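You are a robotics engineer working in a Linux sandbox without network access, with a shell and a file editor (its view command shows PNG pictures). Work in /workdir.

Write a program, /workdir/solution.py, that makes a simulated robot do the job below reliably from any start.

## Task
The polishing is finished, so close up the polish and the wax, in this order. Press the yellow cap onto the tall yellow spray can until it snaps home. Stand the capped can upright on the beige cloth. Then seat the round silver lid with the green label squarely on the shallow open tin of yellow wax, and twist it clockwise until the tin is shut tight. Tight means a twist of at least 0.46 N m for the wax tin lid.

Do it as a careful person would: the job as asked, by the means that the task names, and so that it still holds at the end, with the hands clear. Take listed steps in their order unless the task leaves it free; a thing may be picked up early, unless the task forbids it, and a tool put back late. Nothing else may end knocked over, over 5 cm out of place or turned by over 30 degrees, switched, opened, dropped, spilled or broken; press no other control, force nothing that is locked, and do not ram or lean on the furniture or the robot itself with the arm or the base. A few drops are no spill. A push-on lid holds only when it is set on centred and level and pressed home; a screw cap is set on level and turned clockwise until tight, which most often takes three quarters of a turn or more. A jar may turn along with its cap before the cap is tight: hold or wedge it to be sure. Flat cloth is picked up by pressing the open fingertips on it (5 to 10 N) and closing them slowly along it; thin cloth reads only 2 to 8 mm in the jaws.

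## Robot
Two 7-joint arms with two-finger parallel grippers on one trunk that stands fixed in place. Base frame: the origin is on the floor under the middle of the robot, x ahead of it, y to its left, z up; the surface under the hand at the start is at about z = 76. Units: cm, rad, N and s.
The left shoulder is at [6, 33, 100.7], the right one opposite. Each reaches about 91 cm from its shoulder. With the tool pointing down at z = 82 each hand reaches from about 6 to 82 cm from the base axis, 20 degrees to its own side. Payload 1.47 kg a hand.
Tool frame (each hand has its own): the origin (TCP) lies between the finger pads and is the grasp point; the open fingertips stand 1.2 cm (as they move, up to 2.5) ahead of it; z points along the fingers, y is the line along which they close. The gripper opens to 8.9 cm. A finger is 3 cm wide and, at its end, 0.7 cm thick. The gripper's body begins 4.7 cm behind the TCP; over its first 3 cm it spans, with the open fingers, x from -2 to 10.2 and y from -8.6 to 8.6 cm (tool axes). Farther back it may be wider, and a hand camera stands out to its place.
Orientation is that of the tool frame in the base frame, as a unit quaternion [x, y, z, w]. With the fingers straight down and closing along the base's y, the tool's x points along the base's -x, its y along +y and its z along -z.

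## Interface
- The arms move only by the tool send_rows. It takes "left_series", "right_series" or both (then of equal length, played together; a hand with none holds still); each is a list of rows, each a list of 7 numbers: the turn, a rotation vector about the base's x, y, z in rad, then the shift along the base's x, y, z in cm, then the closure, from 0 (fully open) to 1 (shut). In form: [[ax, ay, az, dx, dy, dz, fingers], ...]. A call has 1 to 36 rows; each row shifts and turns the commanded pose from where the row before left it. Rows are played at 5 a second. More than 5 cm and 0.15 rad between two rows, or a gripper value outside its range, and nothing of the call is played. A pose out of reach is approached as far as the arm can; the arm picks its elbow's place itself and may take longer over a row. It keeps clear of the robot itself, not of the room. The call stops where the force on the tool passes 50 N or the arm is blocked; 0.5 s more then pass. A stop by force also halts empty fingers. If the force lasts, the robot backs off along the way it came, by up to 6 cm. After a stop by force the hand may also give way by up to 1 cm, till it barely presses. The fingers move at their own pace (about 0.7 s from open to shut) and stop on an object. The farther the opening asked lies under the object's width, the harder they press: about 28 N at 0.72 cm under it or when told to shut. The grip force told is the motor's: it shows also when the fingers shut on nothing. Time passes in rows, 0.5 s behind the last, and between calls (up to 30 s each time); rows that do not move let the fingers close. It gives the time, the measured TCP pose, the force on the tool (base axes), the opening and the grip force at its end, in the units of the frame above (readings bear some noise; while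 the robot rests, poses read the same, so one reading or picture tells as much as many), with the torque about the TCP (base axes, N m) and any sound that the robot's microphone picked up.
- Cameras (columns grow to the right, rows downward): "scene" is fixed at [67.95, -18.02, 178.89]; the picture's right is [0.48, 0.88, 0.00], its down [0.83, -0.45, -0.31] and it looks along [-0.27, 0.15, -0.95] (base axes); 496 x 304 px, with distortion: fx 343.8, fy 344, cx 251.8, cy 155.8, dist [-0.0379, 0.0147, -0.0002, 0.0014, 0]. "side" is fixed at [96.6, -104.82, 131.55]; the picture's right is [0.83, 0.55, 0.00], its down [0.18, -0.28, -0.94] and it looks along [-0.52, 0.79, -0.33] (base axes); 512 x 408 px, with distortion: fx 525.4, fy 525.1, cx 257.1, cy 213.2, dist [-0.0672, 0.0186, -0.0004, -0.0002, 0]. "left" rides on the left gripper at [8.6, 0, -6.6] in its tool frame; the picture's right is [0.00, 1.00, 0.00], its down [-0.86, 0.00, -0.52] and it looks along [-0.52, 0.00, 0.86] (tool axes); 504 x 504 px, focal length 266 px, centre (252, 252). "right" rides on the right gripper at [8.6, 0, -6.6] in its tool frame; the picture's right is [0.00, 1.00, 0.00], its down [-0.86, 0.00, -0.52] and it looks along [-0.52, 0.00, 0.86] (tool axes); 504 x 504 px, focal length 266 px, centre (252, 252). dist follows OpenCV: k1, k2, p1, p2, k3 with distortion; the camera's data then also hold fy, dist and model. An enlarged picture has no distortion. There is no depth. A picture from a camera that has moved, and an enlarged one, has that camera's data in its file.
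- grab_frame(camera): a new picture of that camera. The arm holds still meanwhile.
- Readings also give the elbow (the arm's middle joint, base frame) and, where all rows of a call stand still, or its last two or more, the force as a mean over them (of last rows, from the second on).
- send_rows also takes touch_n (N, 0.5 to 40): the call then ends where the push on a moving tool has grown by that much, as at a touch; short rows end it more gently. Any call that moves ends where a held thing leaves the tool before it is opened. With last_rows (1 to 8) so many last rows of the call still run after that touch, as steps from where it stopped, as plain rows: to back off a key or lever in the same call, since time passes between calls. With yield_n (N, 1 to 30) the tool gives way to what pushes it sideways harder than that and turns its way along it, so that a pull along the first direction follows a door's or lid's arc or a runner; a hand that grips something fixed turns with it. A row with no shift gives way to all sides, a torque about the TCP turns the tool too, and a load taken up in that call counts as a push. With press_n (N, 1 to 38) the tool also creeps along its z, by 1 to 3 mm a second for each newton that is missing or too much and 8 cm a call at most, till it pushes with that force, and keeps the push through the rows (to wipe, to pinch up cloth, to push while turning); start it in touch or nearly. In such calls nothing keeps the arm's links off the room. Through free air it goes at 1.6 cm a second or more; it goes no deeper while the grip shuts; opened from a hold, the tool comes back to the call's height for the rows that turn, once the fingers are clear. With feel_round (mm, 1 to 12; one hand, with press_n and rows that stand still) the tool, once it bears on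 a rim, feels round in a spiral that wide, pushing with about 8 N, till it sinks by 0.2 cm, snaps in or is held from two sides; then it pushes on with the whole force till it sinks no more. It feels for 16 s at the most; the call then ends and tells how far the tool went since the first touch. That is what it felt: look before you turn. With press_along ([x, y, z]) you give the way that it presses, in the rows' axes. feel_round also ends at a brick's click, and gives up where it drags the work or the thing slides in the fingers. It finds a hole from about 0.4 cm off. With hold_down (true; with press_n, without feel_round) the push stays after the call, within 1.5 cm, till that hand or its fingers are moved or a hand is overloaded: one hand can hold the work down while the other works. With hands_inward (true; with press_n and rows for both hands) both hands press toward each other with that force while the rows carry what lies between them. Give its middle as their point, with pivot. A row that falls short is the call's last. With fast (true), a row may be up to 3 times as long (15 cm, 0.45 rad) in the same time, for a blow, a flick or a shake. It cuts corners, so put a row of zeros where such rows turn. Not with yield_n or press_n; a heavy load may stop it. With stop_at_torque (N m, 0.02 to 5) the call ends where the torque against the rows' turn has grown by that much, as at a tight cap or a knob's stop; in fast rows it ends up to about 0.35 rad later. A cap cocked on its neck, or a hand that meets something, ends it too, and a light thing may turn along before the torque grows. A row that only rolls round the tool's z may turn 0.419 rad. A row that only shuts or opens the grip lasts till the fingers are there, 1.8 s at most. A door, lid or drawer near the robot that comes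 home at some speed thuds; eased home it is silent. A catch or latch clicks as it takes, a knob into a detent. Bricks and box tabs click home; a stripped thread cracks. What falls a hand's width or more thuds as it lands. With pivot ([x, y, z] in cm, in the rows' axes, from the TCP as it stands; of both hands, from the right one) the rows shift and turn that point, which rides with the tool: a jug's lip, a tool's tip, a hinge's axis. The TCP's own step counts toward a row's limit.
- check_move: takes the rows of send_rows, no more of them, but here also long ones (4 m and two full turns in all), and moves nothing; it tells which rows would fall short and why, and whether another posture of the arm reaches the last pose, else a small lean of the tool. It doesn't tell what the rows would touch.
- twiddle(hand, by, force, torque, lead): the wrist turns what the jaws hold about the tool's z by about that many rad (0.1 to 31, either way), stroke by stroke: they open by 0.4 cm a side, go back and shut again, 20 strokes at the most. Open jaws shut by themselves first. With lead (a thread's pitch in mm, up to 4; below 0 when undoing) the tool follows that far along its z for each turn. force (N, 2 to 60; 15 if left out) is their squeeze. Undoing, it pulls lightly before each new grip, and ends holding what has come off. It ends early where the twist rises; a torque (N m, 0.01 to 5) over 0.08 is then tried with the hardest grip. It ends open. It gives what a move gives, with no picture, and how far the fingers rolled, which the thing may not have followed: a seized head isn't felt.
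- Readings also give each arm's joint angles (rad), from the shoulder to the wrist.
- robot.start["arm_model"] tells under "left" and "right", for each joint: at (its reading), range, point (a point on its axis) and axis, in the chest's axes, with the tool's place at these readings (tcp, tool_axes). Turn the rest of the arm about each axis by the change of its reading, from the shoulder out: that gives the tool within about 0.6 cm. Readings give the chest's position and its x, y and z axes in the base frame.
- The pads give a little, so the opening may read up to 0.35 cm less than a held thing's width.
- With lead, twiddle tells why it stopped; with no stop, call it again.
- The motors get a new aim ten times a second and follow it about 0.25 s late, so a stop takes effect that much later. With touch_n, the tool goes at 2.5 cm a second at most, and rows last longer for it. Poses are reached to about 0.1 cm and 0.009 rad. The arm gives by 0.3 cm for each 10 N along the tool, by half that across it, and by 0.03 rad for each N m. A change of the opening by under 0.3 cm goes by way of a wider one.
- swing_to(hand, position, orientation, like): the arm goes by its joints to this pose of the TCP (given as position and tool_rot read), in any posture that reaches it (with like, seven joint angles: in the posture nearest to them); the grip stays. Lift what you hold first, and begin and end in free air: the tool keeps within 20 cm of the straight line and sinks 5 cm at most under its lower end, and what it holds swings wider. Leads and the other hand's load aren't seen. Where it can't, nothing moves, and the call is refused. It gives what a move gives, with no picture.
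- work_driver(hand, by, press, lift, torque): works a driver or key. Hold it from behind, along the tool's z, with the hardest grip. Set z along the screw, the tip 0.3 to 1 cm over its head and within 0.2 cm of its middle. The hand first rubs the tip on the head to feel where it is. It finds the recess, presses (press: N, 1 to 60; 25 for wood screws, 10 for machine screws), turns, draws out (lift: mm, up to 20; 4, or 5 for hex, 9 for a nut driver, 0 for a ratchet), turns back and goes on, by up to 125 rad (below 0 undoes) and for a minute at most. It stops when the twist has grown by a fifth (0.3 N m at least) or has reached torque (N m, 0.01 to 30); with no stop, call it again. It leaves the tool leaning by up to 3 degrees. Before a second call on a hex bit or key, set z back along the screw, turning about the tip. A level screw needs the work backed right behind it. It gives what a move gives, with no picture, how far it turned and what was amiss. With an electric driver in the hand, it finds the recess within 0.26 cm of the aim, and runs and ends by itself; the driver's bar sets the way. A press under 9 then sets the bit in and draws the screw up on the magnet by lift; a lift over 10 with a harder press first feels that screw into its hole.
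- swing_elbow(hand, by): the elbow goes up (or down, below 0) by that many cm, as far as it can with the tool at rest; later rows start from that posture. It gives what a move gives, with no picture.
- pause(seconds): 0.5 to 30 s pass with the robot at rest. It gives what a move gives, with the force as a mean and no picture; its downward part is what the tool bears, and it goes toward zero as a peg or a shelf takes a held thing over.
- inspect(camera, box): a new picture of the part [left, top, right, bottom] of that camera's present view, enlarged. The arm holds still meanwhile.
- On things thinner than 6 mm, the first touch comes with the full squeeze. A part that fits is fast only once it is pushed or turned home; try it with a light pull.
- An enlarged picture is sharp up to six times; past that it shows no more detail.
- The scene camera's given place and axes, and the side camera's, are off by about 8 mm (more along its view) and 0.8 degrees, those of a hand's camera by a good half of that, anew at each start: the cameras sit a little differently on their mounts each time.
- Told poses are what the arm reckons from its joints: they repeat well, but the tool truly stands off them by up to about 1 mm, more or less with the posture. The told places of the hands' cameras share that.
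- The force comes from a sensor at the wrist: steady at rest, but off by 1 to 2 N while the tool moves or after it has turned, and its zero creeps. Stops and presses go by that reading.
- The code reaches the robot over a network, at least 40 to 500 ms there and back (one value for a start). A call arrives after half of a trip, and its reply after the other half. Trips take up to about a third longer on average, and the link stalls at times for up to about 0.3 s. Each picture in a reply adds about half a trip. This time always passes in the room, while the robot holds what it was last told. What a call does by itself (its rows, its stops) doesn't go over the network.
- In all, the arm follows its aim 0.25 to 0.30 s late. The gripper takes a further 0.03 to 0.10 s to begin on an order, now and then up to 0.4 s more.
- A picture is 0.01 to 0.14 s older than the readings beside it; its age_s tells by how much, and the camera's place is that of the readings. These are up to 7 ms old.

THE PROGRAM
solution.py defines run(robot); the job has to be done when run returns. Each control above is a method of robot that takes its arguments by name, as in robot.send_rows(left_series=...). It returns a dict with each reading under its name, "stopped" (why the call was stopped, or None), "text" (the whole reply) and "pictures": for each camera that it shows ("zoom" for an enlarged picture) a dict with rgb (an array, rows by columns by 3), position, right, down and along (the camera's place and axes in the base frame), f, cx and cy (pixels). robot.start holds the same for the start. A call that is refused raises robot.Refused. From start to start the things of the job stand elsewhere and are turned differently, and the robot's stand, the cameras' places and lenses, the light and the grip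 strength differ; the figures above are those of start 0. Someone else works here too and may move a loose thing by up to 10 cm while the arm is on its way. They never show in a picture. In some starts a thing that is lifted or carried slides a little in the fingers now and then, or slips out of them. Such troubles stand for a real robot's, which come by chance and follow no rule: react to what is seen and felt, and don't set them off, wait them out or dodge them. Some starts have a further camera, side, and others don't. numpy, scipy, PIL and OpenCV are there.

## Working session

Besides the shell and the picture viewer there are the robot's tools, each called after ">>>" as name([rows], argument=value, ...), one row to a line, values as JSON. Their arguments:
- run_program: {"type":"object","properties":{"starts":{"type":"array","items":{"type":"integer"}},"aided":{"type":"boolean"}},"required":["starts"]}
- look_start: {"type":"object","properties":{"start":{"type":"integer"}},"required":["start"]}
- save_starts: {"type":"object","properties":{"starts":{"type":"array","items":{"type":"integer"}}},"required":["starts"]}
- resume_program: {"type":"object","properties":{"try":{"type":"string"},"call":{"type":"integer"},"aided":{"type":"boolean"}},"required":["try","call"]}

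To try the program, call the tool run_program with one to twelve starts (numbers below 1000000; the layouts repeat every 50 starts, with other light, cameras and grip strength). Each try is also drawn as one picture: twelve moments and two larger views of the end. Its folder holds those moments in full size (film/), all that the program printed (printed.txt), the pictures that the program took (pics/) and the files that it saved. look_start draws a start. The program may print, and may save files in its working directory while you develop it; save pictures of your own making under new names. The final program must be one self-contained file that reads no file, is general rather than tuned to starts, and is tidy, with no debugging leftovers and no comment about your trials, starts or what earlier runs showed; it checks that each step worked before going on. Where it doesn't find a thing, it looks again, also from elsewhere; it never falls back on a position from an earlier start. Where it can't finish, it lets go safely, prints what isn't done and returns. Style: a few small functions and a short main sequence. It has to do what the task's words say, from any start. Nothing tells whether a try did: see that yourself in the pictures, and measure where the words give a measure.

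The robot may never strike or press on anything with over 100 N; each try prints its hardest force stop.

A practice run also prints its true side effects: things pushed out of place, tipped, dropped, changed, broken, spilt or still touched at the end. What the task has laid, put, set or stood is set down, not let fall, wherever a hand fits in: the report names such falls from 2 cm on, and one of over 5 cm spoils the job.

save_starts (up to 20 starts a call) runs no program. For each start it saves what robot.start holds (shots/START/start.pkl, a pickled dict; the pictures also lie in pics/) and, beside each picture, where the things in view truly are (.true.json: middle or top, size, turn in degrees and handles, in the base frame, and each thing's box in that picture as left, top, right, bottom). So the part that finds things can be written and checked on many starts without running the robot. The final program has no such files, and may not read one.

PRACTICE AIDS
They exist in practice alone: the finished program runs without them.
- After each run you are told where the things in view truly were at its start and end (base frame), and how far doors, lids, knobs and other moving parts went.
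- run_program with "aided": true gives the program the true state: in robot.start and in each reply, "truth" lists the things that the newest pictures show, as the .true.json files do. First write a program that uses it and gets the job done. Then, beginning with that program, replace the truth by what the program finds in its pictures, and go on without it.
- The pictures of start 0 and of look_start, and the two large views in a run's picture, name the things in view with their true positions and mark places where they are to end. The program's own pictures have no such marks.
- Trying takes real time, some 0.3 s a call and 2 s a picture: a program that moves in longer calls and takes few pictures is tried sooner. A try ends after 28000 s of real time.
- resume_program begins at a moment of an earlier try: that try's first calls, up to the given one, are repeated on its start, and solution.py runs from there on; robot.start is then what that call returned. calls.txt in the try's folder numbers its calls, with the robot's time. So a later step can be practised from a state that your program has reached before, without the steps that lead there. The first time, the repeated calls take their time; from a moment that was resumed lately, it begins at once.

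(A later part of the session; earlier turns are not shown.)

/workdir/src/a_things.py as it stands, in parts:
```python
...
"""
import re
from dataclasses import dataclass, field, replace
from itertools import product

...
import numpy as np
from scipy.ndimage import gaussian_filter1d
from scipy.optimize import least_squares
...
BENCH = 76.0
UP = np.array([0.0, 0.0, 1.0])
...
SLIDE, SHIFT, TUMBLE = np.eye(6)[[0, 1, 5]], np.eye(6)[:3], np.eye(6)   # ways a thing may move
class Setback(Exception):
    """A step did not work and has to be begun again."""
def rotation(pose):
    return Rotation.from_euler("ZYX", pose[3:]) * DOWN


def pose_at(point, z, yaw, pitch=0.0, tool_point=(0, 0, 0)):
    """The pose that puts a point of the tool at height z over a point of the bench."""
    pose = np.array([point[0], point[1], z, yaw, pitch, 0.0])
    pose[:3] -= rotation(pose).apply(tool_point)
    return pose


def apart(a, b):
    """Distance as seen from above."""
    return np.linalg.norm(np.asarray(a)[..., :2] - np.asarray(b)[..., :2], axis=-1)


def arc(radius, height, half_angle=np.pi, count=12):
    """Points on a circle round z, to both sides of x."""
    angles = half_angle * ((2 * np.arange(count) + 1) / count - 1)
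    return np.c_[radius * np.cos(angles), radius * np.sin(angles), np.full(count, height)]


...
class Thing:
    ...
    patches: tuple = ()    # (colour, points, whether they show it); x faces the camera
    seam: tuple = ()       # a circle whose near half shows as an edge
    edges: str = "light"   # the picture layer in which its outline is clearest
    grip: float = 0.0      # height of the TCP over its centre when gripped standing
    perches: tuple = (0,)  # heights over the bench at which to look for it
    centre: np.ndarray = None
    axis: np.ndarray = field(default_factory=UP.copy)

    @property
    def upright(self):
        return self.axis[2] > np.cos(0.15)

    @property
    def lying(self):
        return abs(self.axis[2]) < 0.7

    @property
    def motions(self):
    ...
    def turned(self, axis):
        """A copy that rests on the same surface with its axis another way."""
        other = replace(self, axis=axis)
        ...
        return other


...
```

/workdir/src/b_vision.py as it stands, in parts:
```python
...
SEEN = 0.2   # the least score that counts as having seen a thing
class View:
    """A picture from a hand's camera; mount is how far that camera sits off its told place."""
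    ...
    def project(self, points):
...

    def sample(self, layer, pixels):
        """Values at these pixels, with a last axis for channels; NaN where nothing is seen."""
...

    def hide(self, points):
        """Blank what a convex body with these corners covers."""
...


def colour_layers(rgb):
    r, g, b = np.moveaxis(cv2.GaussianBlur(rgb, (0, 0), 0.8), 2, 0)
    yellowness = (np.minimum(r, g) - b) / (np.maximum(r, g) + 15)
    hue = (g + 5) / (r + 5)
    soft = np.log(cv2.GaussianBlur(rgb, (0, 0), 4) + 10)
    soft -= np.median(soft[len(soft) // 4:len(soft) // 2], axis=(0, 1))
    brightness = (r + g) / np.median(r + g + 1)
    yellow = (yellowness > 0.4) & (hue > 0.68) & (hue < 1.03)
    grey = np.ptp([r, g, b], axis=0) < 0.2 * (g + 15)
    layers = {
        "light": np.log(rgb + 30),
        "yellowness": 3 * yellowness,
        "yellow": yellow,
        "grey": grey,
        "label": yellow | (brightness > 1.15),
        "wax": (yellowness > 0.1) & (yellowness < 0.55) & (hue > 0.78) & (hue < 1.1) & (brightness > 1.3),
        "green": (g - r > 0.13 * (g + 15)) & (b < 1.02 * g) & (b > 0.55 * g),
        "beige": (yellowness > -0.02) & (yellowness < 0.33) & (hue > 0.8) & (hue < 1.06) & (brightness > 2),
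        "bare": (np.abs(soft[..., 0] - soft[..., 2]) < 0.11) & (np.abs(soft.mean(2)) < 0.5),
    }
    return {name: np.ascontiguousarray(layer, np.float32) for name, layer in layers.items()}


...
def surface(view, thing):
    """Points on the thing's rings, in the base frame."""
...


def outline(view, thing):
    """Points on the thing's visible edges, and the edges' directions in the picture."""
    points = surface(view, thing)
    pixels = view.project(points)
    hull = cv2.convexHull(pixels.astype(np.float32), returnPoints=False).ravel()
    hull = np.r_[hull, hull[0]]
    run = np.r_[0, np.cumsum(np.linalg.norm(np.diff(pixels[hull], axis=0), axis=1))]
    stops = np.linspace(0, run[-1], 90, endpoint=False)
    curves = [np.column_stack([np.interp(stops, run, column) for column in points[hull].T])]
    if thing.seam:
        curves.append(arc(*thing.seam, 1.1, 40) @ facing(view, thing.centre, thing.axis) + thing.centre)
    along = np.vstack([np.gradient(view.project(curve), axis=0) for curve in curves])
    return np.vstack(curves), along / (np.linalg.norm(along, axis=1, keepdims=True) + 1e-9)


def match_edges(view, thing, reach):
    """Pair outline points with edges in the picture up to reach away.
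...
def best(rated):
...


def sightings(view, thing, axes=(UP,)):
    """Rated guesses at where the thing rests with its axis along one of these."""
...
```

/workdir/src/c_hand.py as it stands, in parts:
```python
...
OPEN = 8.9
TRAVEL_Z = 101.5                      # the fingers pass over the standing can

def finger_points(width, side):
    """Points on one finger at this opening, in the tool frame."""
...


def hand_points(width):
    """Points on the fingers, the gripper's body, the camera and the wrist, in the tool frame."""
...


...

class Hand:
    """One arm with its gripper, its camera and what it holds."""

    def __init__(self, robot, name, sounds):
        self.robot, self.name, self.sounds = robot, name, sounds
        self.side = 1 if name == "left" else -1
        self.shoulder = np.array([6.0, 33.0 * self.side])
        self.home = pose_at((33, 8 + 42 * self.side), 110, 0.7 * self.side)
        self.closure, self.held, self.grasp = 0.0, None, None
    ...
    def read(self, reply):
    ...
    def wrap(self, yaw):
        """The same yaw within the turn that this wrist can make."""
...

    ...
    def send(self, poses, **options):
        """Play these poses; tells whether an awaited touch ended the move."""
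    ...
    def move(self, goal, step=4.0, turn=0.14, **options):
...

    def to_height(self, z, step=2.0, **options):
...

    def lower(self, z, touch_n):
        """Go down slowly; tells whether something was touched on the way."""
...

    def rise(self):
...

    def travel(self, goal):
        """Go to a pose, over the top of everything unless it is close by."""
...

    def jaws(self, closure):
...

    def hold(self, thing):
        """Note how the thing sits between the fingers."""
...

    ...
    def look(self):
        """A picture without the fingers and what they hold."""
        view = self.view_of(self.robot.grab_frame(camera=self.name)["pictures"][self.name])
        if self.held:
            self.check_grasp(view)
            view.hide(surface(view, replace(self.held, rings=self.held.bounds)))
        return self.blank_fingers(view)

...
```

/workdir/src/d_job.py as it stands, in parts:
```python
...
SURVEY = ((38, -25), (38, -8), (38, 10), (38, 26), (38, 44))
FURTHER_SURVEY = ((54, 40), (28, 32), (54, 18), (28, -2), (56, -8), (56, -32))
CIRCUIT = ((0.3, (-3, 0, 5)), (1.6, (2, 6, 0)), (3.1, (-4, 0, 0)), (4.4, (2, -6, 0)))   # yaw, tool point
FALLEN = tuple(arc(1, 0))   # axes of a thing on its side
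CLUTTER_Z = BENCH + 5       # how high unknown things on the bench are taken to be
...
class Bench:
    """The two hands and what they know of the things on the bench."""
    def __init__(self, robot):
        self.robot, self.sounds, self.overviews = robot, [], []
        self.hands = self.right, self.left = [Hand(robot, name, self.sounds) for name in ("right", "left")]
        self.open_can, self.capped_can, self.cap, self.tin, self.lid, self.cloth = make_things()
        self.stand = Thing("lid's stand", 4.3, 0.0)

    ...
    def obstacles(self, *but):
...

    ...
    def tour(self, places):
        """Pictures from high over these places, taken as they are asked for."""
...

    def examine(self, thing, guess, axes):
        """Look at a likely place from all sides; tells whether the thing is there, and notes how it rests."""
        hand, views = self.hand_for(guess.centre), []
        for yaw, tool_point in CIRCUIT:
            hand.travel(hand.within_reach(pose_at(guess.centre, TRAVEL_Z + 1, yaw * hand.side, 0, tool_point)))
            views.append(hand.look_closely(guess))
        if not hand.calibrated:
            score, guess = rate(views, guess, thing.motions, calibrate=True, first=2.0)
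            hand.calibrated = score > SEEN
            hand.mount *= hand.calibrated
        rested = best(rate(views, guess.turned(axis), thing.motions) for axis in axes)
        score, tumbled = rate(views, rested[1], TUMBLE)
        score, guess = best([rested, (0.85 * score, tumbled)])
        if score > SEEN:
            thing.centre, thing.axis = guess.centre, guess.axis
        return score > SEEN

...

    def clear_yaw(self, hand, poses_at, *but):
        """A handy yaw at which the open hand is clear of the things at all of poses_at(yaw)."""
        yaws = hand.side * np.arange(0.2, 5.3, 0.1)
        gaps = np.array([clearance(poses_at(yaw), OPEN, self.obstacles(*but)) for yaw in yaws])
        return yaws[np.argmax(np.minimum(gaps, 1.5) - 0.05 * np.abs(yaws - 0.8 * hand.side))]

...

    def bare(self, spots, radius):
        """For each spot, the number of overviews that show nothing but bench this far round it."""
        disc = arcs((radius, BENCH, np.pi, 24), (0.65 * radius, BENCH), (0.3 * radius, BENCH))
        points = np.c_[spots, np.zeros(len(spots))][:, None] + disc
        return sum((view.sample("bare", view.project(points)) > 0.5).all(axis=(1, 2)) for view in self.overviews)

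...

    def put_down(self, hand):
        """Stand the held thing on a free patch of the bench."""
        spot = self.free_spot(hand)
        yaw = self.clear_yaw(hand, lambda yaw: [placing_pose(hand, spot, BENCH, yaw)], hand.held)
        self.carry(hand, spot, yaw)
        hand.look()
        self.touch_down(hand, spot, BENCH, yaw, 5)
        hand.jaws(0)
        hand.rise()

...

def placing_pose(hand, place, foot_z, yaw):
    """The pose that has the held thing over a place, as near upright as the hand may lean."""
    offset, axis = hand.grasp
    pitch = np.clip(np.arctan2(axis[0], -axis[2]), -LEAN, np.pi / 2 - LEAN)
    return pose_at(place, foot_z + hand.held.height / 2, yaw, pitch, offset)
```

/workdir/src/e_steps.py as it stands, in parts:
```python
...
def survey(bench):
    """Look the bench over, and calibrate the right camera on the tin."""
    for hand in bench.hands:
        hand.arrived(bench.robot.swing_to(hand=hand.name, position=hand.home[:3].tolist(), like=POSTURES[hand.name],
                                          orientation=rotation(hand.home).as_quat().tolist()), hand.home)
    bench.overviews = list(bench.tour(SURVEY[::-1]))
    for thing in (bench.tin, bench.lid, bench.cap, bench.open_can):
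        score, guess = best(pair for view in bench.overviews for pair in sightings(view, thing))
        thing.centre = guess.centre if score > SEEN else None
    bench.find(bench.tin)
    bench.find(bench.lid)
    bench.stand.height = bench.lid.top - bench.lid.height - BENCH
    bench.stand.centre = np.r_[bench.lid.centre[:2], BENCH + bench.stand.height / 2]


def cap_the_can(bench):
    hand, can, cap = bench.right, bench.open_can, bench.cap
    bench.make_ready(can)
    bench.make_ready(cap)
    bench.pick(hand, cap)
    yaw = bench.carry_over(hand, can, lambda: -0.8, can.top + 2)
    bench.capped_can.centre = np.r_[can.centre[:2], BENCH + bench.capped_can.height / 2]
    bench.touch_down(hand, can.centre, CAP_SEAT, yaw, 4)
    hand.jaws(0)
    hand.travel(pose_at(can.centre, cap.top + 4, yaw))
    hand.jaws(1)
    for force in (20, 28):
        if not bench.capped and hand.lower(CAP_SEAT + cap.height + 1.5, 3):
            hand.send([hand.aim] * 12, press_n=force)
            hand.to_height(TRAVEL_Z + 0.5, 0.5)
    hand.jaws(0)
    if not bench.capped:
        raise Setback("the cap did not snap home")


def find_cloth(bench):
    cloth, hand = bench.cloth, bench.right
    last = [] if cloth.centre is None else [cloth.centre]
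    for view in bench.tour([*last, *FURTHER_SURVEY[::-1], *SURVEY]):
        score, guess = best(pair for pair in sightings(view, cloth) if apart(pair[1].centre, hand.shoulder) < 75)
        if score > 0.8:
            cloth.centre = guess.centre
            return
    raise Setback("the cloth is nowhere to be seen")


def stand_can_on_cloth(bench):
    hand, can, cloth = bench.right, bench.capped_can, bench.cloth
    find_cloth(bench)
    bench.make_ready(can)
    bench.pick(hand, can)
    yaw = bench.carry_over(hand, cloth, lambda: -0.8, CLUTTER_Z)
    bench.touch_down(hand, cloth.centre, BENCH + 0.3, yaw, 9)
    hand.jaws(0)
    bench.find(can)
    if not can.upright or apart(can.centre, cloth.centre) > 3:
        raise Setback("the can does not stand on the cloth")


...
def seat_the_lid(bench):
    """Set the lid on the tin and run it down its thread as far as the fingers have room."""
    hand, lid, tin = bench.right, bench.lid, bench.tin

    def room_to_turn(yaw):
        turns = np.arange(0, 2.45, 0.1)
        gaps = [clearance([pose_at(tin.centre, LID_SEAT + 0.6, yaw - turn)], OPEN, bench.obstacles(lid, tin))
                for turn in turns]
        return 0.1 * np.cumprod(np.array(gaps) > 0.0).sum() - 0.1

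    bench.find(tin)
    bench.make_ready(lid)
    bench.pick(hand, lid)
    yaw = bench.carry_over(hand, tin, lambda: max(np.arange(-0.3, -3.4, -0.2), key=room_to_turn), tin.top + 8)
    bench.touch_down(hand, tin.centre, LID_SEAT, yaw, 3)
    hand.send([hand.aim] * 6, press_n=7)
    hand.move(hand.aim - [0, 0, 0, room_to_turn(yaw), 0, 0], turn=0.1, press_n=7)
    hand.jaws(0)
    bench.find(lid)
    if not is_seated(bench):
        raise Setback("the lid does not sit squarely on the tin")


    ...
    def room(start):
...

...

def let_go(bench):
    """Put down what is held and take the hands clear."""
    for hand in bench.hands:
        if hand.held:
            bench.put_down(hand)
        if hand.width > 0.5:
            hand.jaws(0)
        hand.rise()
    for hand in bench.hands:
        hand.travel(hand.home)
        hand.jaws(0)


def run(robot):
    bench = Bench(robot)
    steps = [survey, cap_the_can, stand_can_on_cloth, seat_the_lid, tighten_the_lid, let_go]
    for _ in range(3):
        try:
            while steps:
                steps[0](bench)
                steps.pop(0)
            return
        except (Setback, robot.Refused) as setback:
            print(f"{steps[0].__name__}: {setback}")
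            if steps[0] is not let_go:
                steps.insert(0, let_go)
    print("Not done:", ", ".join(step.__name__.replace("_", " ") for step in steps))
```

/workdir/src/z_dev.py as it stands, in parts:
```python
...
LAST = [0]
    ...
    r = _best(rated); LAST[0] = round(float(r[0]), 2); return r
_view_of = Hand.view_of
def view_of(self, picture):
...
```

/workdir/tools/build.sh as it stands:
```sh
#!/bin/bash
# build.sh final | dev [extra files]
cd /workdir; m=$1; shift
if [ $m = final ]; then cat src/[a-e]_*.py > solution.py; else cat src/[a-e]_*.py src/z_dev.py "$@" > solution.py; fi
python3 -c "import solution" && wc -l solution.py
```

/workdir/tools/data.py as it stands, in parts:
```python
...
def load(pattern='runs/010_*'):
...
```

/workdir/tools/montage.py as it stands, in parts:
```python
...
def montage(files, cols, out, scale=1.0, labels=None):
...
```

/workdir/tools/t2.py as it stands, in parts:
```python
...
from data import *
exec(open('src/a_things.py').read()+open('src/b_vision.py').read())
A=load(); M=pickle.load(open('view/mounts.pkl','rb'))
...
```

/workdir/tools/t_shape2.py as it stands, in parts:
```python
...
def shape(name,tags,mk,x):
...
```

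View /workdir/runs/011_start0/film.png

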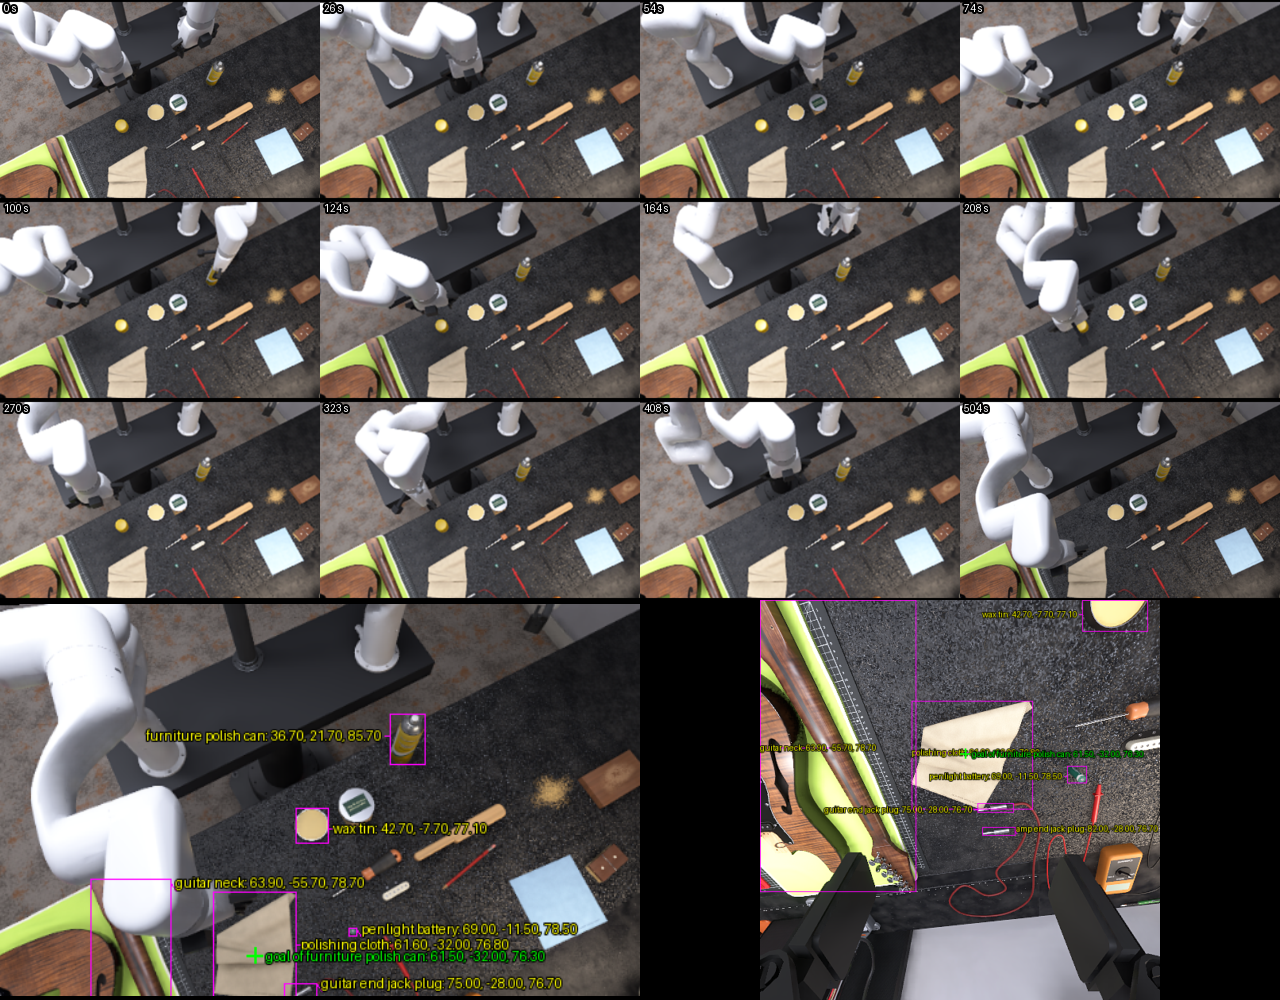

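```bash
cd /workdir && python3 - <<'E'
s=open('src/d_job.py').read()
a=s.index('    def bare(self'); b=s.index('    def put_down(')
s=s[:a]+'''    def room(self):
        """For each cell, how far it is from the bench's edge and from unknown things."""
        return distance_transform_edt(np.pad(self.known, 1))[1:-1, 1:-1]

    def carrying_path(self, hand, goal):
        """Poses that take the held thing to a goal round other things, or just over them."""
        thing, offset, others = hand.held, hand.grasp[0], self.obstacles(hand.held)
        spare = self.room() - thing.radius
        ground = np.where(spare < 0.5, CLUTTER_Z, BENCH)
        for other in others:
            ground = np.maximum(ground, other.top * (apart(CELLS, other.centre) < other.radius + thing.radius + GAP))
        cost = ground - BENCH + 10 * (spare < 0.5) + (spare < 2.5)
        way = cheapest_way(gaussian_filter(cost, 0.8), thing.centre, goal[:3] + rotation(goal).apply(offset))
        count = int(max(len(way) / 1.3, np.abs(goal - hand.aim)[3:].sum() / 0.1)) + 2
        way = resample(way, np.arange(len(way)), np.linspace(0, len(way) - 1, count))
        poses = np.array([pose_at(place, ground[cell_of(place)] + GAP + thing.height / 2, *angles, offset)
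                          for place, angles in zip(way, np.linspace(hand.aim[3:5], goal[3:5], count))])
        poses[:, 2] += [lift_to_clear(pose, hand.width, others) for pose in poses]
        poses[-1, 2] = max(poses[-1, 2], goal[2])
        index = np.arange(count)
        poses[:, 2] = (poses[:, 2] - 2.0 * np.abs(index - index[:, None])).max(1)
        return poses

    def carry(self, hand, place, yaw, foot_z=BENCH):
        """Bring the held thing upright over a place, checking the grasp on the way; gives the view from there."""
        for _ in range(12):
            path = self.carrying_path(hand, placing_pose(hand, place, foot_z, yaw))
            if abs(path[0, 2] - hand.aim[2]) > 0.5:
                hand.to_height(path[0, 2], 1.5)
            leg = np.array_split(path, len(path) // 22 + 1)[0]
            hand.send(leg)
            view = hand.look()
            if len(leg) == len(path):
                return view
        raise Setback(f"no way was found for the {hand.held.name}")

    def carry_over(self, hand, target, choose_yaw, foot_z):
        """Carry the held thing over a target, following the target if it has been moved; gives the yaw."""
        for _ in range(4):
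            before, yaw = target.centre, choose_yaw()
            views = (self.carry(hand, before, hand.wrap(yaw + turn * hand.side), foot_z + turn)
                     for turn in (0, 1.6, 3.2))
            if not any(self.spot(view, target) for view in views):
                break
            if apart(before, target.centre) < 1.2 and abs(hand.aim[3] - yaw) < 0.1:
                return yaw
        raise Setback(f"the {target.name} is not where it was")

    def touch_down(self, hand, place, foot_z, touch_n):
        """Lower the held thing till it bears on something, which is expected at foot_z."""
        goal = placing_pose(hand, place, foot_z, hand.aim[3])
        hand.move(np.r_[goal[:2], max(hand.aim[2], goal[2] + 1), goal[3:]], 0.5, 0.05)
        if not hand.lower(goal[2] - 1.8, touch_n):
            raise Setback(f"nothing was felt under the {hand.held.name}")
        if hand.pose[2] > goal[2] + 1.5:
            raise Setback(f"the {hand.held.name} met something too high up")

    def free_spot(self, hand):
        """A near patch of bare bench for the held thing that the right hand reaches too."""
        thing = hand.held
        gaps = [self.room(), *(apart(CELLS, other.centre) - other.radius - 1 for other in self.obstacles(thing))]
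        spare = np.min(gaps, axis=0) - thing.radius
        good = (spare > 2) & (np.maximum(apart(CELLS, hand.shoulder), apart(CELLS, self.right.shoulder)) < 62.5)
        if not good.any():
            raise Setback(f"there is no free place for the {thing.name}")
        cost = apart(CELLS, thing.centre) - 4 * np.minimum(spare, 4 if thing.upright else 7)
        return CELLS[good][cost[good].argmin()]

'''+s[b:]
s=s.replace('''        self.carry(hand, spot, yaw)
        hand.look()
        self.touch_down(hand, spot, BENCH, yaw, 5)
''','''        self.carry(hand, spot, yaw)
        self.touch_down(hand, spot, BENCH, 5)
''')
s=s.replace('''def placing_pose(''','''def cell_of(point):
    return np.unravel_index(apart(CELLS, point).argmin(), CELLS.shape[:2])


def cheapest_way(cost, start, goal):
    """A smooth line of places from start to goal, short and over cells that cost little."""
    steps = np.array([[1.4, 1, 1.4], [1, 99, 1], [1.4, 1, 1.4]])
    total = np.full(cost.shape, 1e6)
    total[cell_of(goal)] = 0
    for _ in range(sum(cost.shape)):
        total = np.minimum(total, grey_erosion(total, structure=-steps) + cost)
    cells, padded = [cell_of(start)], np.pad(total, 1, constant_values=1e7)
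    while total[cells[-1]] > 0:
        i, j = cells[-1]
        di, dj = np.unravel_index((padded[i:i + 3, j:j + 3] + steps).argmin(), (3, 3))
        cells.append((i + di - 1, j + dj - 1))
    way = gaussian_filter1d([CELLS[cell] for cell in cells], 1.5, axis=0, mode="nearest")
    return np.vstack([start[:2], way[1:-1], goal[:2]])


def placing_pose(''')
s=s.replace('''FALLEN =''','''CELLS = np.moveaxis(np.mgrid[23.0:78, -50:62], 0, -1)
FALLEN =''')
s=s.replace('''        self.robot, self.sounds, self.overviews = robot, [], []
''','''        self.robot, self.sounds = robot, []
        self.known = np.zeros(CELLS.shape[:2], bool)   # bare bench, or under a thing of the job
''')
a=s.index('        rested = best('); b=s.index('    def clear_yaw(')
s=s[:a]+'''        score, guess = best(rate(views, guess.turned(axis), thing.motions) for axis in axes)
        loose_score, loose = rate(views, guess, TUMBLE)
        if loose_score > 1.4 * score:
            score, guess = loose_score, loose
        if score > SEEN:
            thing.centre, thing.axis = guess.centre, guess.axis
        return score > SEEN

    def guesses(self, thing, fallen):
        """Likely places for the thing: first near where it was last seen, then all over the bench."""
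        last = [] if thing.centre is None else [thing.centre[:2] - (7, 0)]
        twin = {self.cap: self.open_can, self.open_can: self.cap}.get(thing)
        for view in self.tour([*last, *SURVEY, *FURTHER_SURVEY]):
            if twin and twin.centre is not None:
                view.hide(surface(view, replace(twin, rings=twin.bounds)))
            standing, lying = best(sightings(view, thing)), best(sightings(view, thing, fallen))
            for score, guess in (standing, lying) if standing[0] > 0.5 * lying[0] else (lying, standing):
                if score > 0.7 * SEEN:
                    yield guess

    def find(self, thing):
        fallen = FALLEN if thing.height > thing.radius else ()
        for guess in self.guesses(thing, fallen):
            if self.examine(thing, guess, (UP, -UP, *fallen) if thing is self.cap else [guess.axis]):
                return
        raise Setback(f"the {thing.name} is nowhere to be seen")

    def spot(self, view, thing):
        """Bring the thing's place up to date from one picture; tells whether it is seen."""
        score, guess = rate([view], thing, thing.motions, first=0.6)
        if score < 1.5 * SEEN or not thing.rings:
            nearby = [(0.9 * rating, other) for rating, other in sightings(view, thing, [thing.axis])
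                      if apart(other.centre, thing.centre) < 14]
            score, guess = best([(score, guess), *nearby])
        if score > SEEN:
            thing.centre, thing.axis = guess.centre, guess.axis
        return score > SEEN

'''+s[b:]
open('src/d_job.py','w').write(s)

s=open('src/c_hand.py').read()
s=s.replace('''class Hand:''','''def lift_to_clear(pose, width, things):
    """How much higher the hand has to be to pass over the things."""
    points = rotation(pose).apply(hand_points(width)) + pose[:3]
    return max(np.max(thing.top + GAP - points[:, 2], initial=0, where=apart(points, thing.centre) < thing.radius + GAP)
               for thing in things)


class Hand:''')
s=s.replace("TRAVEL_Z = 101.5 ","GAP = 1.5                             # kept between what moves and what stands\nTRAVEL_Z = 101.5 ")
open('src/c_hand.py','w').write(s)

s=open('src/a_things.py').read()
s=s.replace("import gaussian_filter1d","import distance_transform_edt, gaussian_filter, gaussian_filter1d, grey_erosion")
s=s.replace('''def arc(radius''','''def resample(points, marks, new_marks):
    return np.column_stack([np.interp(new_marks, marks, column) for column in points.T])


def arc(radius''')
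open('src/a_things.py','w').write(s)
s=open('src/b_vision.py').read()
s=s.replace('''    stops = np.linspace(0, run[-1], 90, endpoint=False)
    curves = [np.column_stack([np.interp(stops, run, column) for column in points[hull].T])]
''','''    curves = [resample(points[hull], run, np.linspace(0, run[-1], 90, endpoint=False))]
''')
open('src/b_vision.py','w').write(s)

s=open('src/e_steps.py').read()
s=s.replace('''    bench.overviews = list(bench.tour(SURVEY[::-1]))
''','''    views = list(bench.tour(SURVEY[::-1]))
    floor = np.dstack([CELLS, np.full(CELLS.shape[:2], BENCH)])
    bare = np.array([view.sample("bare", view.project(floor))[..., 0] for view in views])
    bench.known = np.nansum(bare, axis=0) > 0.55 * np.isfinite(bare).sum(0)
''').replace('''        score, guess = best(pair for view in bench.overviews for pair in sightings(view, thing))
        thing.centre = guess.centre if score > SEEN else None
''','''        score, guess = best(pair for view in views for pair in sightings(view, thing))
        if score > SEEN:
            thing.centre = guess.centre
            bench.known |= apart(CELLS, thing.centre) < thing.radius + 2.5
''')
s=s.replace("CAP_SEAT, yaw, 4)","CAP_SEAT, 4)").replace("BENCH + 0.3, yaw, 9)","BENCH + 0.3, 8)").replace("LID_SEAT, yaw, 3)","LID_SEAT, 3)")
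s=s.replace("    yaw = bench.carry_over(hand, cloth","    bench.carry_over(hand, cloth").replace("tin.top + 8)","tin.top + 7)")
s=s.replace("    find_cloth(bench)\n    bench.make","    if not bench.capped:\n        cap_the_can(bench)\n    find_cloth(bench)\n    bench.make")
s=s[:s.index('def let_go')]+'''def let_go(bench):
    """Put down what is held, and take the hands up and clear."""
    for hand in bench.hands * 2:
        with suppress(Setback, bench.robot.Refused):
            if hand.held:
                bench.put_down(hand)
    for hand in bench.hands:
        with suppress(Setback, bench.robot.Refused):
            if hand.held:
                hand.lower(BENCH, 5)
        with suppress(Setback, bench.robot.Refused):
            if hand.width > 0.5:
                hand.jaws(0)
            hand.rise()
    for hand in bench.hands:
        with suppress(Setback, bench.robot.Refused):
            hand.travel(hand.home)
            hand.jaws(0)


def attempt(step, bench):
    """Do a step, beginning it anew after each setback; tells whether it got done."""
    for _ in range(6):
        try:
            step(bench)
            return True
        except (Setback, bench.robot.Refused) as setback:
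            print(f"Setback: {setback}")
            let_go(bench)
    return False


def run(robot):
    bench = Bench(robot)
    steps = [survey, cap_the_can, stand_can_on_cloth, seat_the_lid, tighten_the_lid]
    while steps and attempt(steps[0], bench):
        steps.pop(0)
    let_go(bench)
    print("Not done: " + ", ".join(step.__name__.replace("_", " ") for step in steps) if steps else "Done.")
'''
open('src/e_steps.py','w').write(s)
s=open('src/a_things.py').read()
s=s.replace("import re\n","import re\nfrom contextlib import suppress\n")
open('src/a_things.py','w').write(s)
s=open('src/z_dev.py').read()
s=s.replace('''_view_of =''','''_rate = rate
def rate(*a, **k):
    r = _rate(*a, **k); LAST[1:] = [round(float(r[0]), 2)]; return r
_view_of =''')
open('src/z_dev.py','w').write(s)
E
bash tools/build.sh dev
cat > tools/off.py <<'E'
import sys,time; sys.path.insert(0,'tools')
from data import *
from montage import montage
exec(''.join(open(f).read() for f in sorted(glob.glob('src/[a-e]_*.py'))))
class Fake:
    Refused=KeyError
    start=pickle.load(open('shots/0/start.pkl','rb'))
def mk(d,mount=None,fingers=True):
    v=View(d['pic'],d['mount'].copy() if mount is None else mount)
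    if fingers:
        for s in (-1,1): v.hide(rotation(d['pose']).apply(finger_points(d['width'],s))+d['pose'][:3])
    return v
def draw(d,v,t=None,size=440,crop=True):
    im=cv2.resize(d['pic']['rgb'][...,::-1].copy(),None,fx=3,fy=3,interpolation=cv2.INTER_CUBIC)
    im=(255*(im/255.)**0.8).astype(np.uint8)
    hid=cv2.resize(np.isnan(v.layers['yellow']).astype(np.uint8),None,fx=3,fy=3,interpolation=0)>0; im[hid,0]=120
    if t is not None:
        P,_=outline(v,t); uv=v.project(P); _,px,_,_=match_edges(v,t,0.2)
        lo=np.maximum((uv.min(0)*3-60).astype(int),0); hi=(uv.max(0)*3+60).astype(int)
        if not crop: lo=np.array([0,0]); hi=np.array(im.shape[1::-1])
        r=max(1,int((hi-lo).max()/size*1.6))
        for p in uv: cv2.circle(im,tuple(int(round(3*x+1)) for x in p),r,(0,0,255),-1)
        for p in px: cv2.circle(im,tuple(int(round(3*x+1)) for x in p),r,(255,255,0),-1)
        im=im[lo[1]:hi[1],lo[0]:hi[0]]
    k=size/max(im.shape); return cv2.resize(im,None,fx=k,fy=k,interpolation=cv2.INTER_AREA)
E
python3 - <<'E'
import sys; sys.path.insert(0,'/workdir/tools')
from off import *
ims=[]
for k,D in load('runs/011_*').items():
    b=Bench(Fake); views=[mk(d,np.zeros(6)) for d in D[:5]]
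    floor = np.dstack([CELLS, np.full(CELLS.shape[:2], BENCH)])
    bare = np.array([view.sample("bare", view.project(floor))[..., 0] for view in views])
    b.known = np.nansum(bare, axis=0) > 0.55 * np.isfinite(bare).sum(0)
    for thing in (b.tin, b.lid, b.cap, b.open_can):
        score, guess = best(pair for view in views for pair in sightings(view, thing)); thing.centre=guess.centre; b.known |= apart(CELLS, thing.centre) < thing.radius + 2.5
    im=cv2.resize(np.dstack([b.known*120+40]*3).astype(np.uint8),None,fx=7,fy=7,interpolation=0)
    px=lambda p:(int((p[1]+50.5)*7),int((p[0]-22.5)*7))
    for t in b.obstacles(): cv2.circle(im,px(t.centre),int(t.radius*7),(0,255,255),1)
    def go(h,t,place,z,col):
        h.pose=pose_at(t.centre,t.centre[2]+t.grip,0.8*h.side); h.aim=h.pose.copy(); h.width=2*t.radius; h.hold(t)
        if place is None: place=b.free_spot(h)
        t0=time.time(); P=b.carrying_path(h,placing_pose(h,place,z,0.8*h.side)); print(t.name,place,round(time.time()-t0,2),P[:,2].round(0))
        for p in P: cv2.circle(im,px(p),2,col,-1)
        t.centre=np.r_[place[:2],t.centre[2]]
    go(b.left,b.open_can,None,BENCH,(255,0,0)); go(b.right,b.cap,b.open_can.centre,97.5,(0,255,0))
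    b.sounds.append('snap'); b.capped_can.centre=np.r_[b.open_can.centre[:2],86.8]; go(b.right,b.capped_can,b.lid.centre[:2]+(18,-36),81,(0,0,255)); go(b.right,b.lid,b.tin.centre,85,(255,0,255))
    ims.append(im)
montage(ims,2,'view/a.png')
E
```

```text
993 solution.py
spray can [39. 20.] 0.01 [93. 93. 93. 93. 93. 93. 93.]
yellow cap [39.   20.   85.75] 0.02 [ 80.  80.  80.  80.  80.  80.  80.  80.  80.  80.  82.  82.  82.  82.  82.  82.  82.  82.  83.  83.  84.  84.  84.  84.  86.  88.  90.  92.  93.  95.  97.  99. 100. 100. 100. 100. 100.]
capped can [ 62.88 -33.11] 0.03 [ 95.  95.  95.  95.  95.  95.  95.  95.  95.  95.  95.  95.  95.  95.  95.  95.  95.  95.  95.  95.  95.  97.  97.  97.  95.  95.  95.  95.  95.  95.  95.  95.  95.  95.  95.  95.  95.  95.  95.
  95.  95.  95.  95.  95.  95.  95.  95.  95.  95.  95.  95.  95.  95.  95.  95.  96.  98. 100. 100. 100. 100. 100. 100. 100. 100.]
tin lid [43.11 -7.42 77.1 ] 0.01 [79. 81. 81. 81. 81. 81. 81. 82. 84. 86.]
spray can [37. 21.] 0.01 [93. 93. 93. 93. 93. 93.]
yellow cap [37.   21.   85.75] 0.02 [ 80.  80.  80.  80.  80.  80.  80.  80.  80.  80.  80.  82.  82.  82.  82.  83.  83.  83.  83.  83.  85.  87.  89.  91.  93.  95.  97.  99. 100. 100. 100. 100. 100. 100.]
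capped can [ 63.4  -28.19] 0.02 [ 95.  95.  95.  95.  95.  95.  95.  95.  95.  95.  95.  95.  95.  95.  95.  95.  97.  97.  97.  97.  97.  95.  95.  95.  95.  95.  95.  95.  95.  95.  95.  95.  95.  95.  95.  95.  95.  95.  95.
  95.  96.  98. 100. 100. 100. 100. 100. 100. 100. 100.]
tin lid [37.35 -6.9  77.1 ] 0.02 [78. 78. 78. 78. 78. 78. 79. 81. 81. 81. 81. 82. 84. 86.]
```

View /workdir/view/a.png

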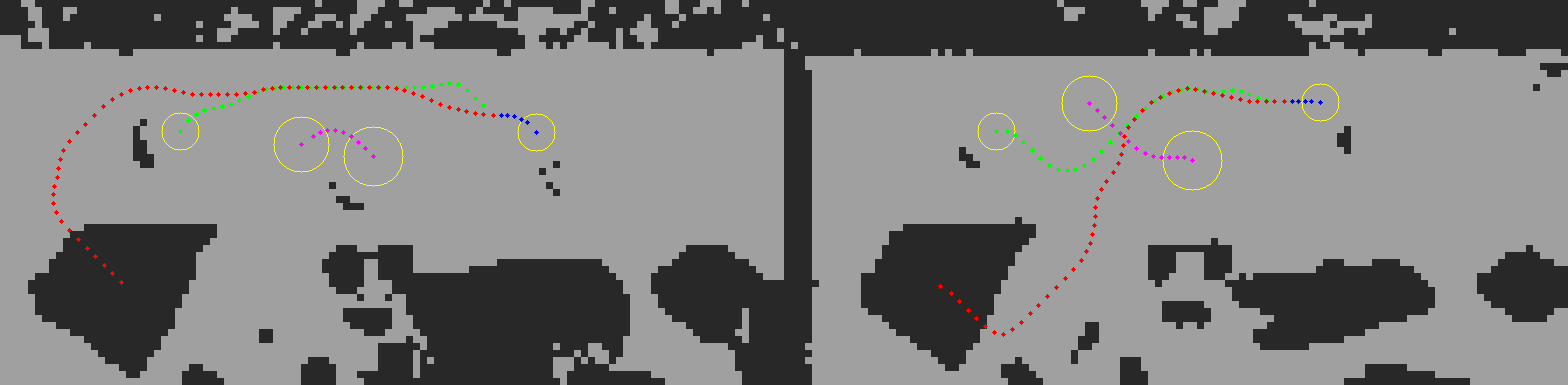

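```bash
cd /workdir && python3 - <<'E'
s=open('src/d_job.py').read()
s=s.replace('''        cost = ground - BENCH + 10 * (spare < 0.5) + (spare < 2.5)
        way = cheapest_way(gaussian_filter(cost, 0.8), thing.centre, goal[:3] + rotation(goal).apply(offset))
''','''        cost, end = ground - BENCH + 10 * (spare < 0.5) + (spare < 2.5), goal[:3] + rotation(goal).apply(offset)
        if ground[cell_of(end)] > BENCH:   # the last stretch is high up in any case
            cost[apart(CELLS, end) < 14] = 0
        way = cheapest_way(gaussian_filter(cost, 0.8), thing.centre, end)
''')
s=s.replace('''    total = np.full(cost.shape, 1e6)
''','''    cost = cost + 0.03 * (apart(CELLS, start) + apart(CELLS, goal) - apart(start, goal))
    total = np.full(cost.shape, 1e6)
''')
s=s.replace("view.hide(surface(view, replace(twin, rings=twin.bounds)))","view.hide_thing(twin, 0.3)")
open('src/d_job.py','w').write(s)
s=open('src/c_hand.py').read()
s=s.replace("view.hide(surface(view, replace(self.held, rings=self.held.bounds)))","view.hide_thing(self.held, 0.15)").replace("GAP = 1.5","GAP = 1.8")
open('src/c_hand.py','w').write(s)
s=open('src/a_things.py').read()
a=s.index('    @property\n    def bounds'); b=s.index('    @property\n    def top')
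s=s[:a]+s[b:]
open('src/a_things.py','w').write(s)
s=open('src/b_vision.py').read()
s=s.replace('''

def colour_layers''','''
    def hide_thing(self, thing, margin):
        ends = [(thing.radius + margin, end * thing.height / 2) for end in (-1, 1)]
        self.hide(surface(self, replace(thing, rings=ends)))


def colour_layers''')
open('src/b_vision.py','w').write(s)
s=open('src/e_steps.py').read()
a=s.index('    floor = np.dstack'); b=s.index('    for thing in (bench.tin')
s=s[:a]+s[b:]
s=s.replace("            bench.known |= apart(CELLS, thing.centre) < thing.radius + 2.5\n","")
s=s.replace("bench.stand.height / 2]\n","bench.stand.height / 2]\n    bench.chart(views)\n")
open('src/e_steps.py','w').write(s)
s=open('src/d_job.py').read()
s=s.replace('''    def room(self):''','''    def chart(self, views):
        """Note where the bench is bare, or will be once the things of the job are taken away."""
        for view, thing in product(views, self.obstacles()):
            view.hide_thing(thing, 1.5)
        points = np.dstack([CELLS, np.full(CELLS.shape[:2], BENCH)])
        bare = np.array([view.sample("bare", view.project(points))[..., 0] for view in views])
        self.known = np.nansum(bare, axis=0) > 0.7 * np.isfinite(bare).sum(0)
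        for thing in self.obstacles():
            self.known |= apart(CELLS, thing.centre) < thing.radius + 3

    def room(self):''')
open('src/d_job.py','w').write(s)
E
bash tools/build.sh dev
```

```text
1002 solution.py
```

>>> run_program(starts=[1,2,4,7], aided=true)

```text
start 1: the program ran to its end; ended at 1237 s after 644 calls; force stops 0; side effects: maple block was pushed out of place; picture: runs/012_start1/film.png
truly, at the start (base frame, cm): furniture polish can middle [46.3, 43.7, 85.7], turned 28.0 degrees; polishing cloth middle [56.6, -27.0, 76.8], its own corners [[50.5, -14.0, 76.1], [58.4, -29.1, 76.1], [60.8, -39.9, 76.1], [70.4, -25.9, 76.1]], 70% lying open; wax tin middle [31.1, 8.7, 77.1], turned -85.0 degrees; wax tin lid middle [40.0, 8.0, 83.5], turned -90.0 degrees; lid middle [36.0, -20.0, 78.6], turned -90.0 degrees; maple test block middle [40.0, 8.0, 79.5], turned -90.0 degrees; bench brush middle [56.8, 26.9, 78.3], turned -90.0 degrees; cross screwdriver middle [54.5, 2.0, 77.5], turned -86.0 degrees
truly, at the end (base frame, cm): furniture polish can middle [57.1, -27.4, 85.9], turned 27.0 degrees; polishing cloth middle [56.6, -26.9, 76.5], its own corners [[50.7, -13.8, 76.1], [58.0, -29.2, 76.0], [60.9, -40.0, 76.1], [70.4, -25.9, 76.1]], 71% lying open; wax tin middle [31.1, 8.7, 77.1], turned -85.0 degrees; lid middle [57.1, -27.3, 95.1], turned -90.0 degrees; wax tin lid middle [34.4, 22.5, 79.9], turned -99.0 degrees; guitar neck middle [58.9, -50.7, 78.7], turned -90.0 degrees; bench brush middle [56.8, 26.9, 78.3], turned -90.0 degrees
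truly, parts that move: first tuning key turns from 0 (shut) to 360 (open) degrees: 0 at the start, 0 to 0 on the way, 0 at the end; second tuning key turns from 0 (shut) to 360 (open) degrees: 0 at the start, 0 to 0 on the way, 0 at the end; third tuning key turns from 0 (shut) to 360 (open) degrees: 0 at the start, 0 to 0 on the way, 0 at the end; fourth tuning key turns from 0 (shut) to 360 (open) degrees: -0 at the start, -0 to -0 on the way, -0 at the end; fifth tuning key turns from 0 (shut) to 360 (open) degrees: 0 at the start, 0 to 0 on the way, 0 at the end; sixth tuning key turns from 0 (shut) to 360 (open) degrees: -0 at the start, -0 to -0 on the way, -0 at the end

start 2: the program ran to its end; ended at 517 s after 276 calls; force stops 5, the hardest at 54 N; side effects: none; picture: runs/012_start2/film.png
truly, at the start (base frame, cm): furniture polish can middle [30.5, 28.6, 85.7], turned 83.0 degrees; polishing cloth middle [56.6, -27.0, 76.8], its own corners [[50.6, -14.0, 76.1], [58.4, -29.1, 76.1], [60.9, -39.9, 76.1], [70.4, -25.9, 76.1]], 70% lying open; wax tin middle [45.8, -8.4, 77.1], turned 94.0 degrees; wax tin lid middle [40.0, 8.0, 83.5], turned -90.0 degrees; guitar neck middle [58.9, -50.7, 78.7], turned -90.0 degrees; guitar end jack plug middle [70.0, -22.9, 76.7], turned 179.0 degrees; maple test block middle [40.0, 8.0, 79.5], turned -90.0 degrees; lid middle [36.0, -20.0, 78.6], turned -90.0 degrees; amp end jack plug middle [77.0, -23.0, 76.7], turned 178.0 degrees; penlight battery middle [64.0, -6.5, 78.5], turned -90.0 degrees; first tuning key middle [78.6, -55.4, 79.6], turned to 0.0 degrees (shut 0.0, open 360.0); cross screwdriver middle [54.5, 2.0, 77.5], turned -86.0 degrees
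truly, at the end (base frame, cm): furniture polish can middle [32.7, 23.3, 85.7], turned 76.0 degrees; polishing cloth middle [56.6, -27.0, 76.8], its own corners [[50.6, -14.0, 76.1], [58.4, -29.1, 76.1], [60.9, -39.9, 76.1], [70.4, -25.9, 76.1]], 70% lying open; wax tin middle [45.8, -8.4, 77.1], turned 94.0 degrees; guitar neck middle [58.9, -50.7, 78.7], turned -90.0 degrees; bench brush middle [56.8, 26.9, 78.3], turned -90.0 degrees
truly, parts that move: first tuning key turns from 0 (shut) to 360 (open) degrees: 0 at the start, 0 to 0 on the way, 0 at the end

start 4: the program ran to its end; ended at 898 s after 536 calls; force stops 15, the hardest at 79 N; side effects: maple block tipped; maple block was pushed out of place; picture: runs/012_start4/film.png
truly, at the start (base frame, cm): furniture polish can middle [45.4, 28.2, 85.7], turned 175.0 degrees; polishing cloth middle [66.6, -22.0, 76.8], its own corners [[60.5, -9.0, 76.1], [68.4, -24.1, 76.1], [70.9, -34.9, 76.1], [80.4, -20.9, 76.1]], 70% lying open; wax tin middle [47.1, -25.4, 77.1], turned 86.0 degrees; lid middle [46.0, -15.0, 78.6], turned -90.0 degrees; wax tin lid middle [50.0, 13.0, 83.5], turned -90.0 degrees; maple test block middle [50.0, 13.0, 79.5], turned -90.0 degrees
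truly, at the end (base frame, cm): furniture polish can middle [68.0, -22.6, 85.9], turned 175.0 degrees; polishing cloth middle [66.6, -22.0, 76.6], its own corners [[60.6, -8.9, 76.1], [68.1, -24.2, 76.0], [70.9, -34.9, 76.1], [80.4, -20.8, 76.1]], 70% lying open; wax tin middle [48.4, -28.3, 77.1], turned 97.0 degrees; wax tin lid middle [42.9, -20.9, 82.0], turned -82.0 degrees; maple test block middle [42.0, -19.5, 79.0], turned 131.0 degrees; lid middle [67.9, -22.4, 95.1], turned -90.0 degrees
truly, parts that move: first tuning key turns from 0 (shut) to 360 (open) degrees: 0 at the start, 0 to 0 on the way, 0 at the end; second tuning key turns from 0 (shut) to 360 (open) degrees: 0 at the start, 0 to 0 on the way, 0 at the end; third tuning key turns from 0 (shut) to 360 (open) degrees: 0 at the start, 0 to 0 on the way, 0 at the end; fourth tuning key turns from 0 (shut) to 360 (open) degrees: -0 at the start, -0 to -0 on the way, -0 at the end; fifth tuning key turns from 0 (shut) to 360 (open) degrees: 0 at the start, 0 to 0 on the way, 0 at the end; sixth tuning key turns from 0 (shut) to 360 (open) degrees: -0 at the start, -0 to -0 on the way, -0 at the end; guitar volume knob turns from 0 (shut) to 270 (open) degrees: 270 at the start, 270 to 270 on the way, 270 at the end

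start 7: the program ran to its end; ended at 1034 s after 481 calls; force stops 2, the hardest at 58 N; side effects: maple block tipped; wax tin was pushed out of place; maple block was pushed out of place; picture: runs/012_start7/film.png
truly, at the start (base frame, cm): furniture polish can middle [47.5, 41.3, 85.7], turned 20.0 degrees; polishing cloth middle [66.6, -27.0, 76.8], its own corners [[60.5, -14.0, 76.1], [68.4, -29.1, 76.1], [70.8, -39.9, 76.1], [80.4, -25.9, 76.1]], 70% lying open; wax tin middle [43.6, -10.1, 77.1], turned 37.0 degrees; wax tin lid middle [50.0, 8.0, 83.5], turned -90.0 degrees; lid middle [46.0, -20.0, 78.6], turned -90.0 degrees; maple test block middle [50.0, 8.0, 79.5], turned -90.0 degrees
truly, at the end (base frame, cm): furniture polish can middle [67.9, -27.8, 85.9], turned 18.0 degrees; polishing cloth middle [66.6, -27.0, 76.6], its own corners [[60.6, -13.9, 76.1], [68.2, -29.1, 76.0], [70.9, -40.0, 76.1], [80.4, -25.9, 76.3]], 70% lying open; wax tin middle [42.9, -17.5, 77.1], turned 50.0 degrees; lid middle [67.8, -27.6, 95.1], turned -78.0 degrees; wax tin lid middle [43.7, -3.3, 79.7], turned -102.0 degrees
truly, parts that move: first tuning key turns from 0 (shut) to 360 (open) degrees: 0 at the start, 0 to 0 on the way, 0 at the end; second tuning key turns from 0 (shut) to 360 (open) degrees: 0 at the start, 0 to 0 on the way, 0 at the end; third tuning key turns from 0 (shut) to 360 (open) degrees: 0 at the start, 0 to 0 on the way, 0 at the end; fourth tuning key turns from 0 (shut) to 360 (open) degrees: -0 at the start, -0 to -0 on the way, -0 at the end; fifth tuning key turns from 0 (shut) to 360 (open) degrees: 0 at the start, 0 to 0 on the way, 0 at the end
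```

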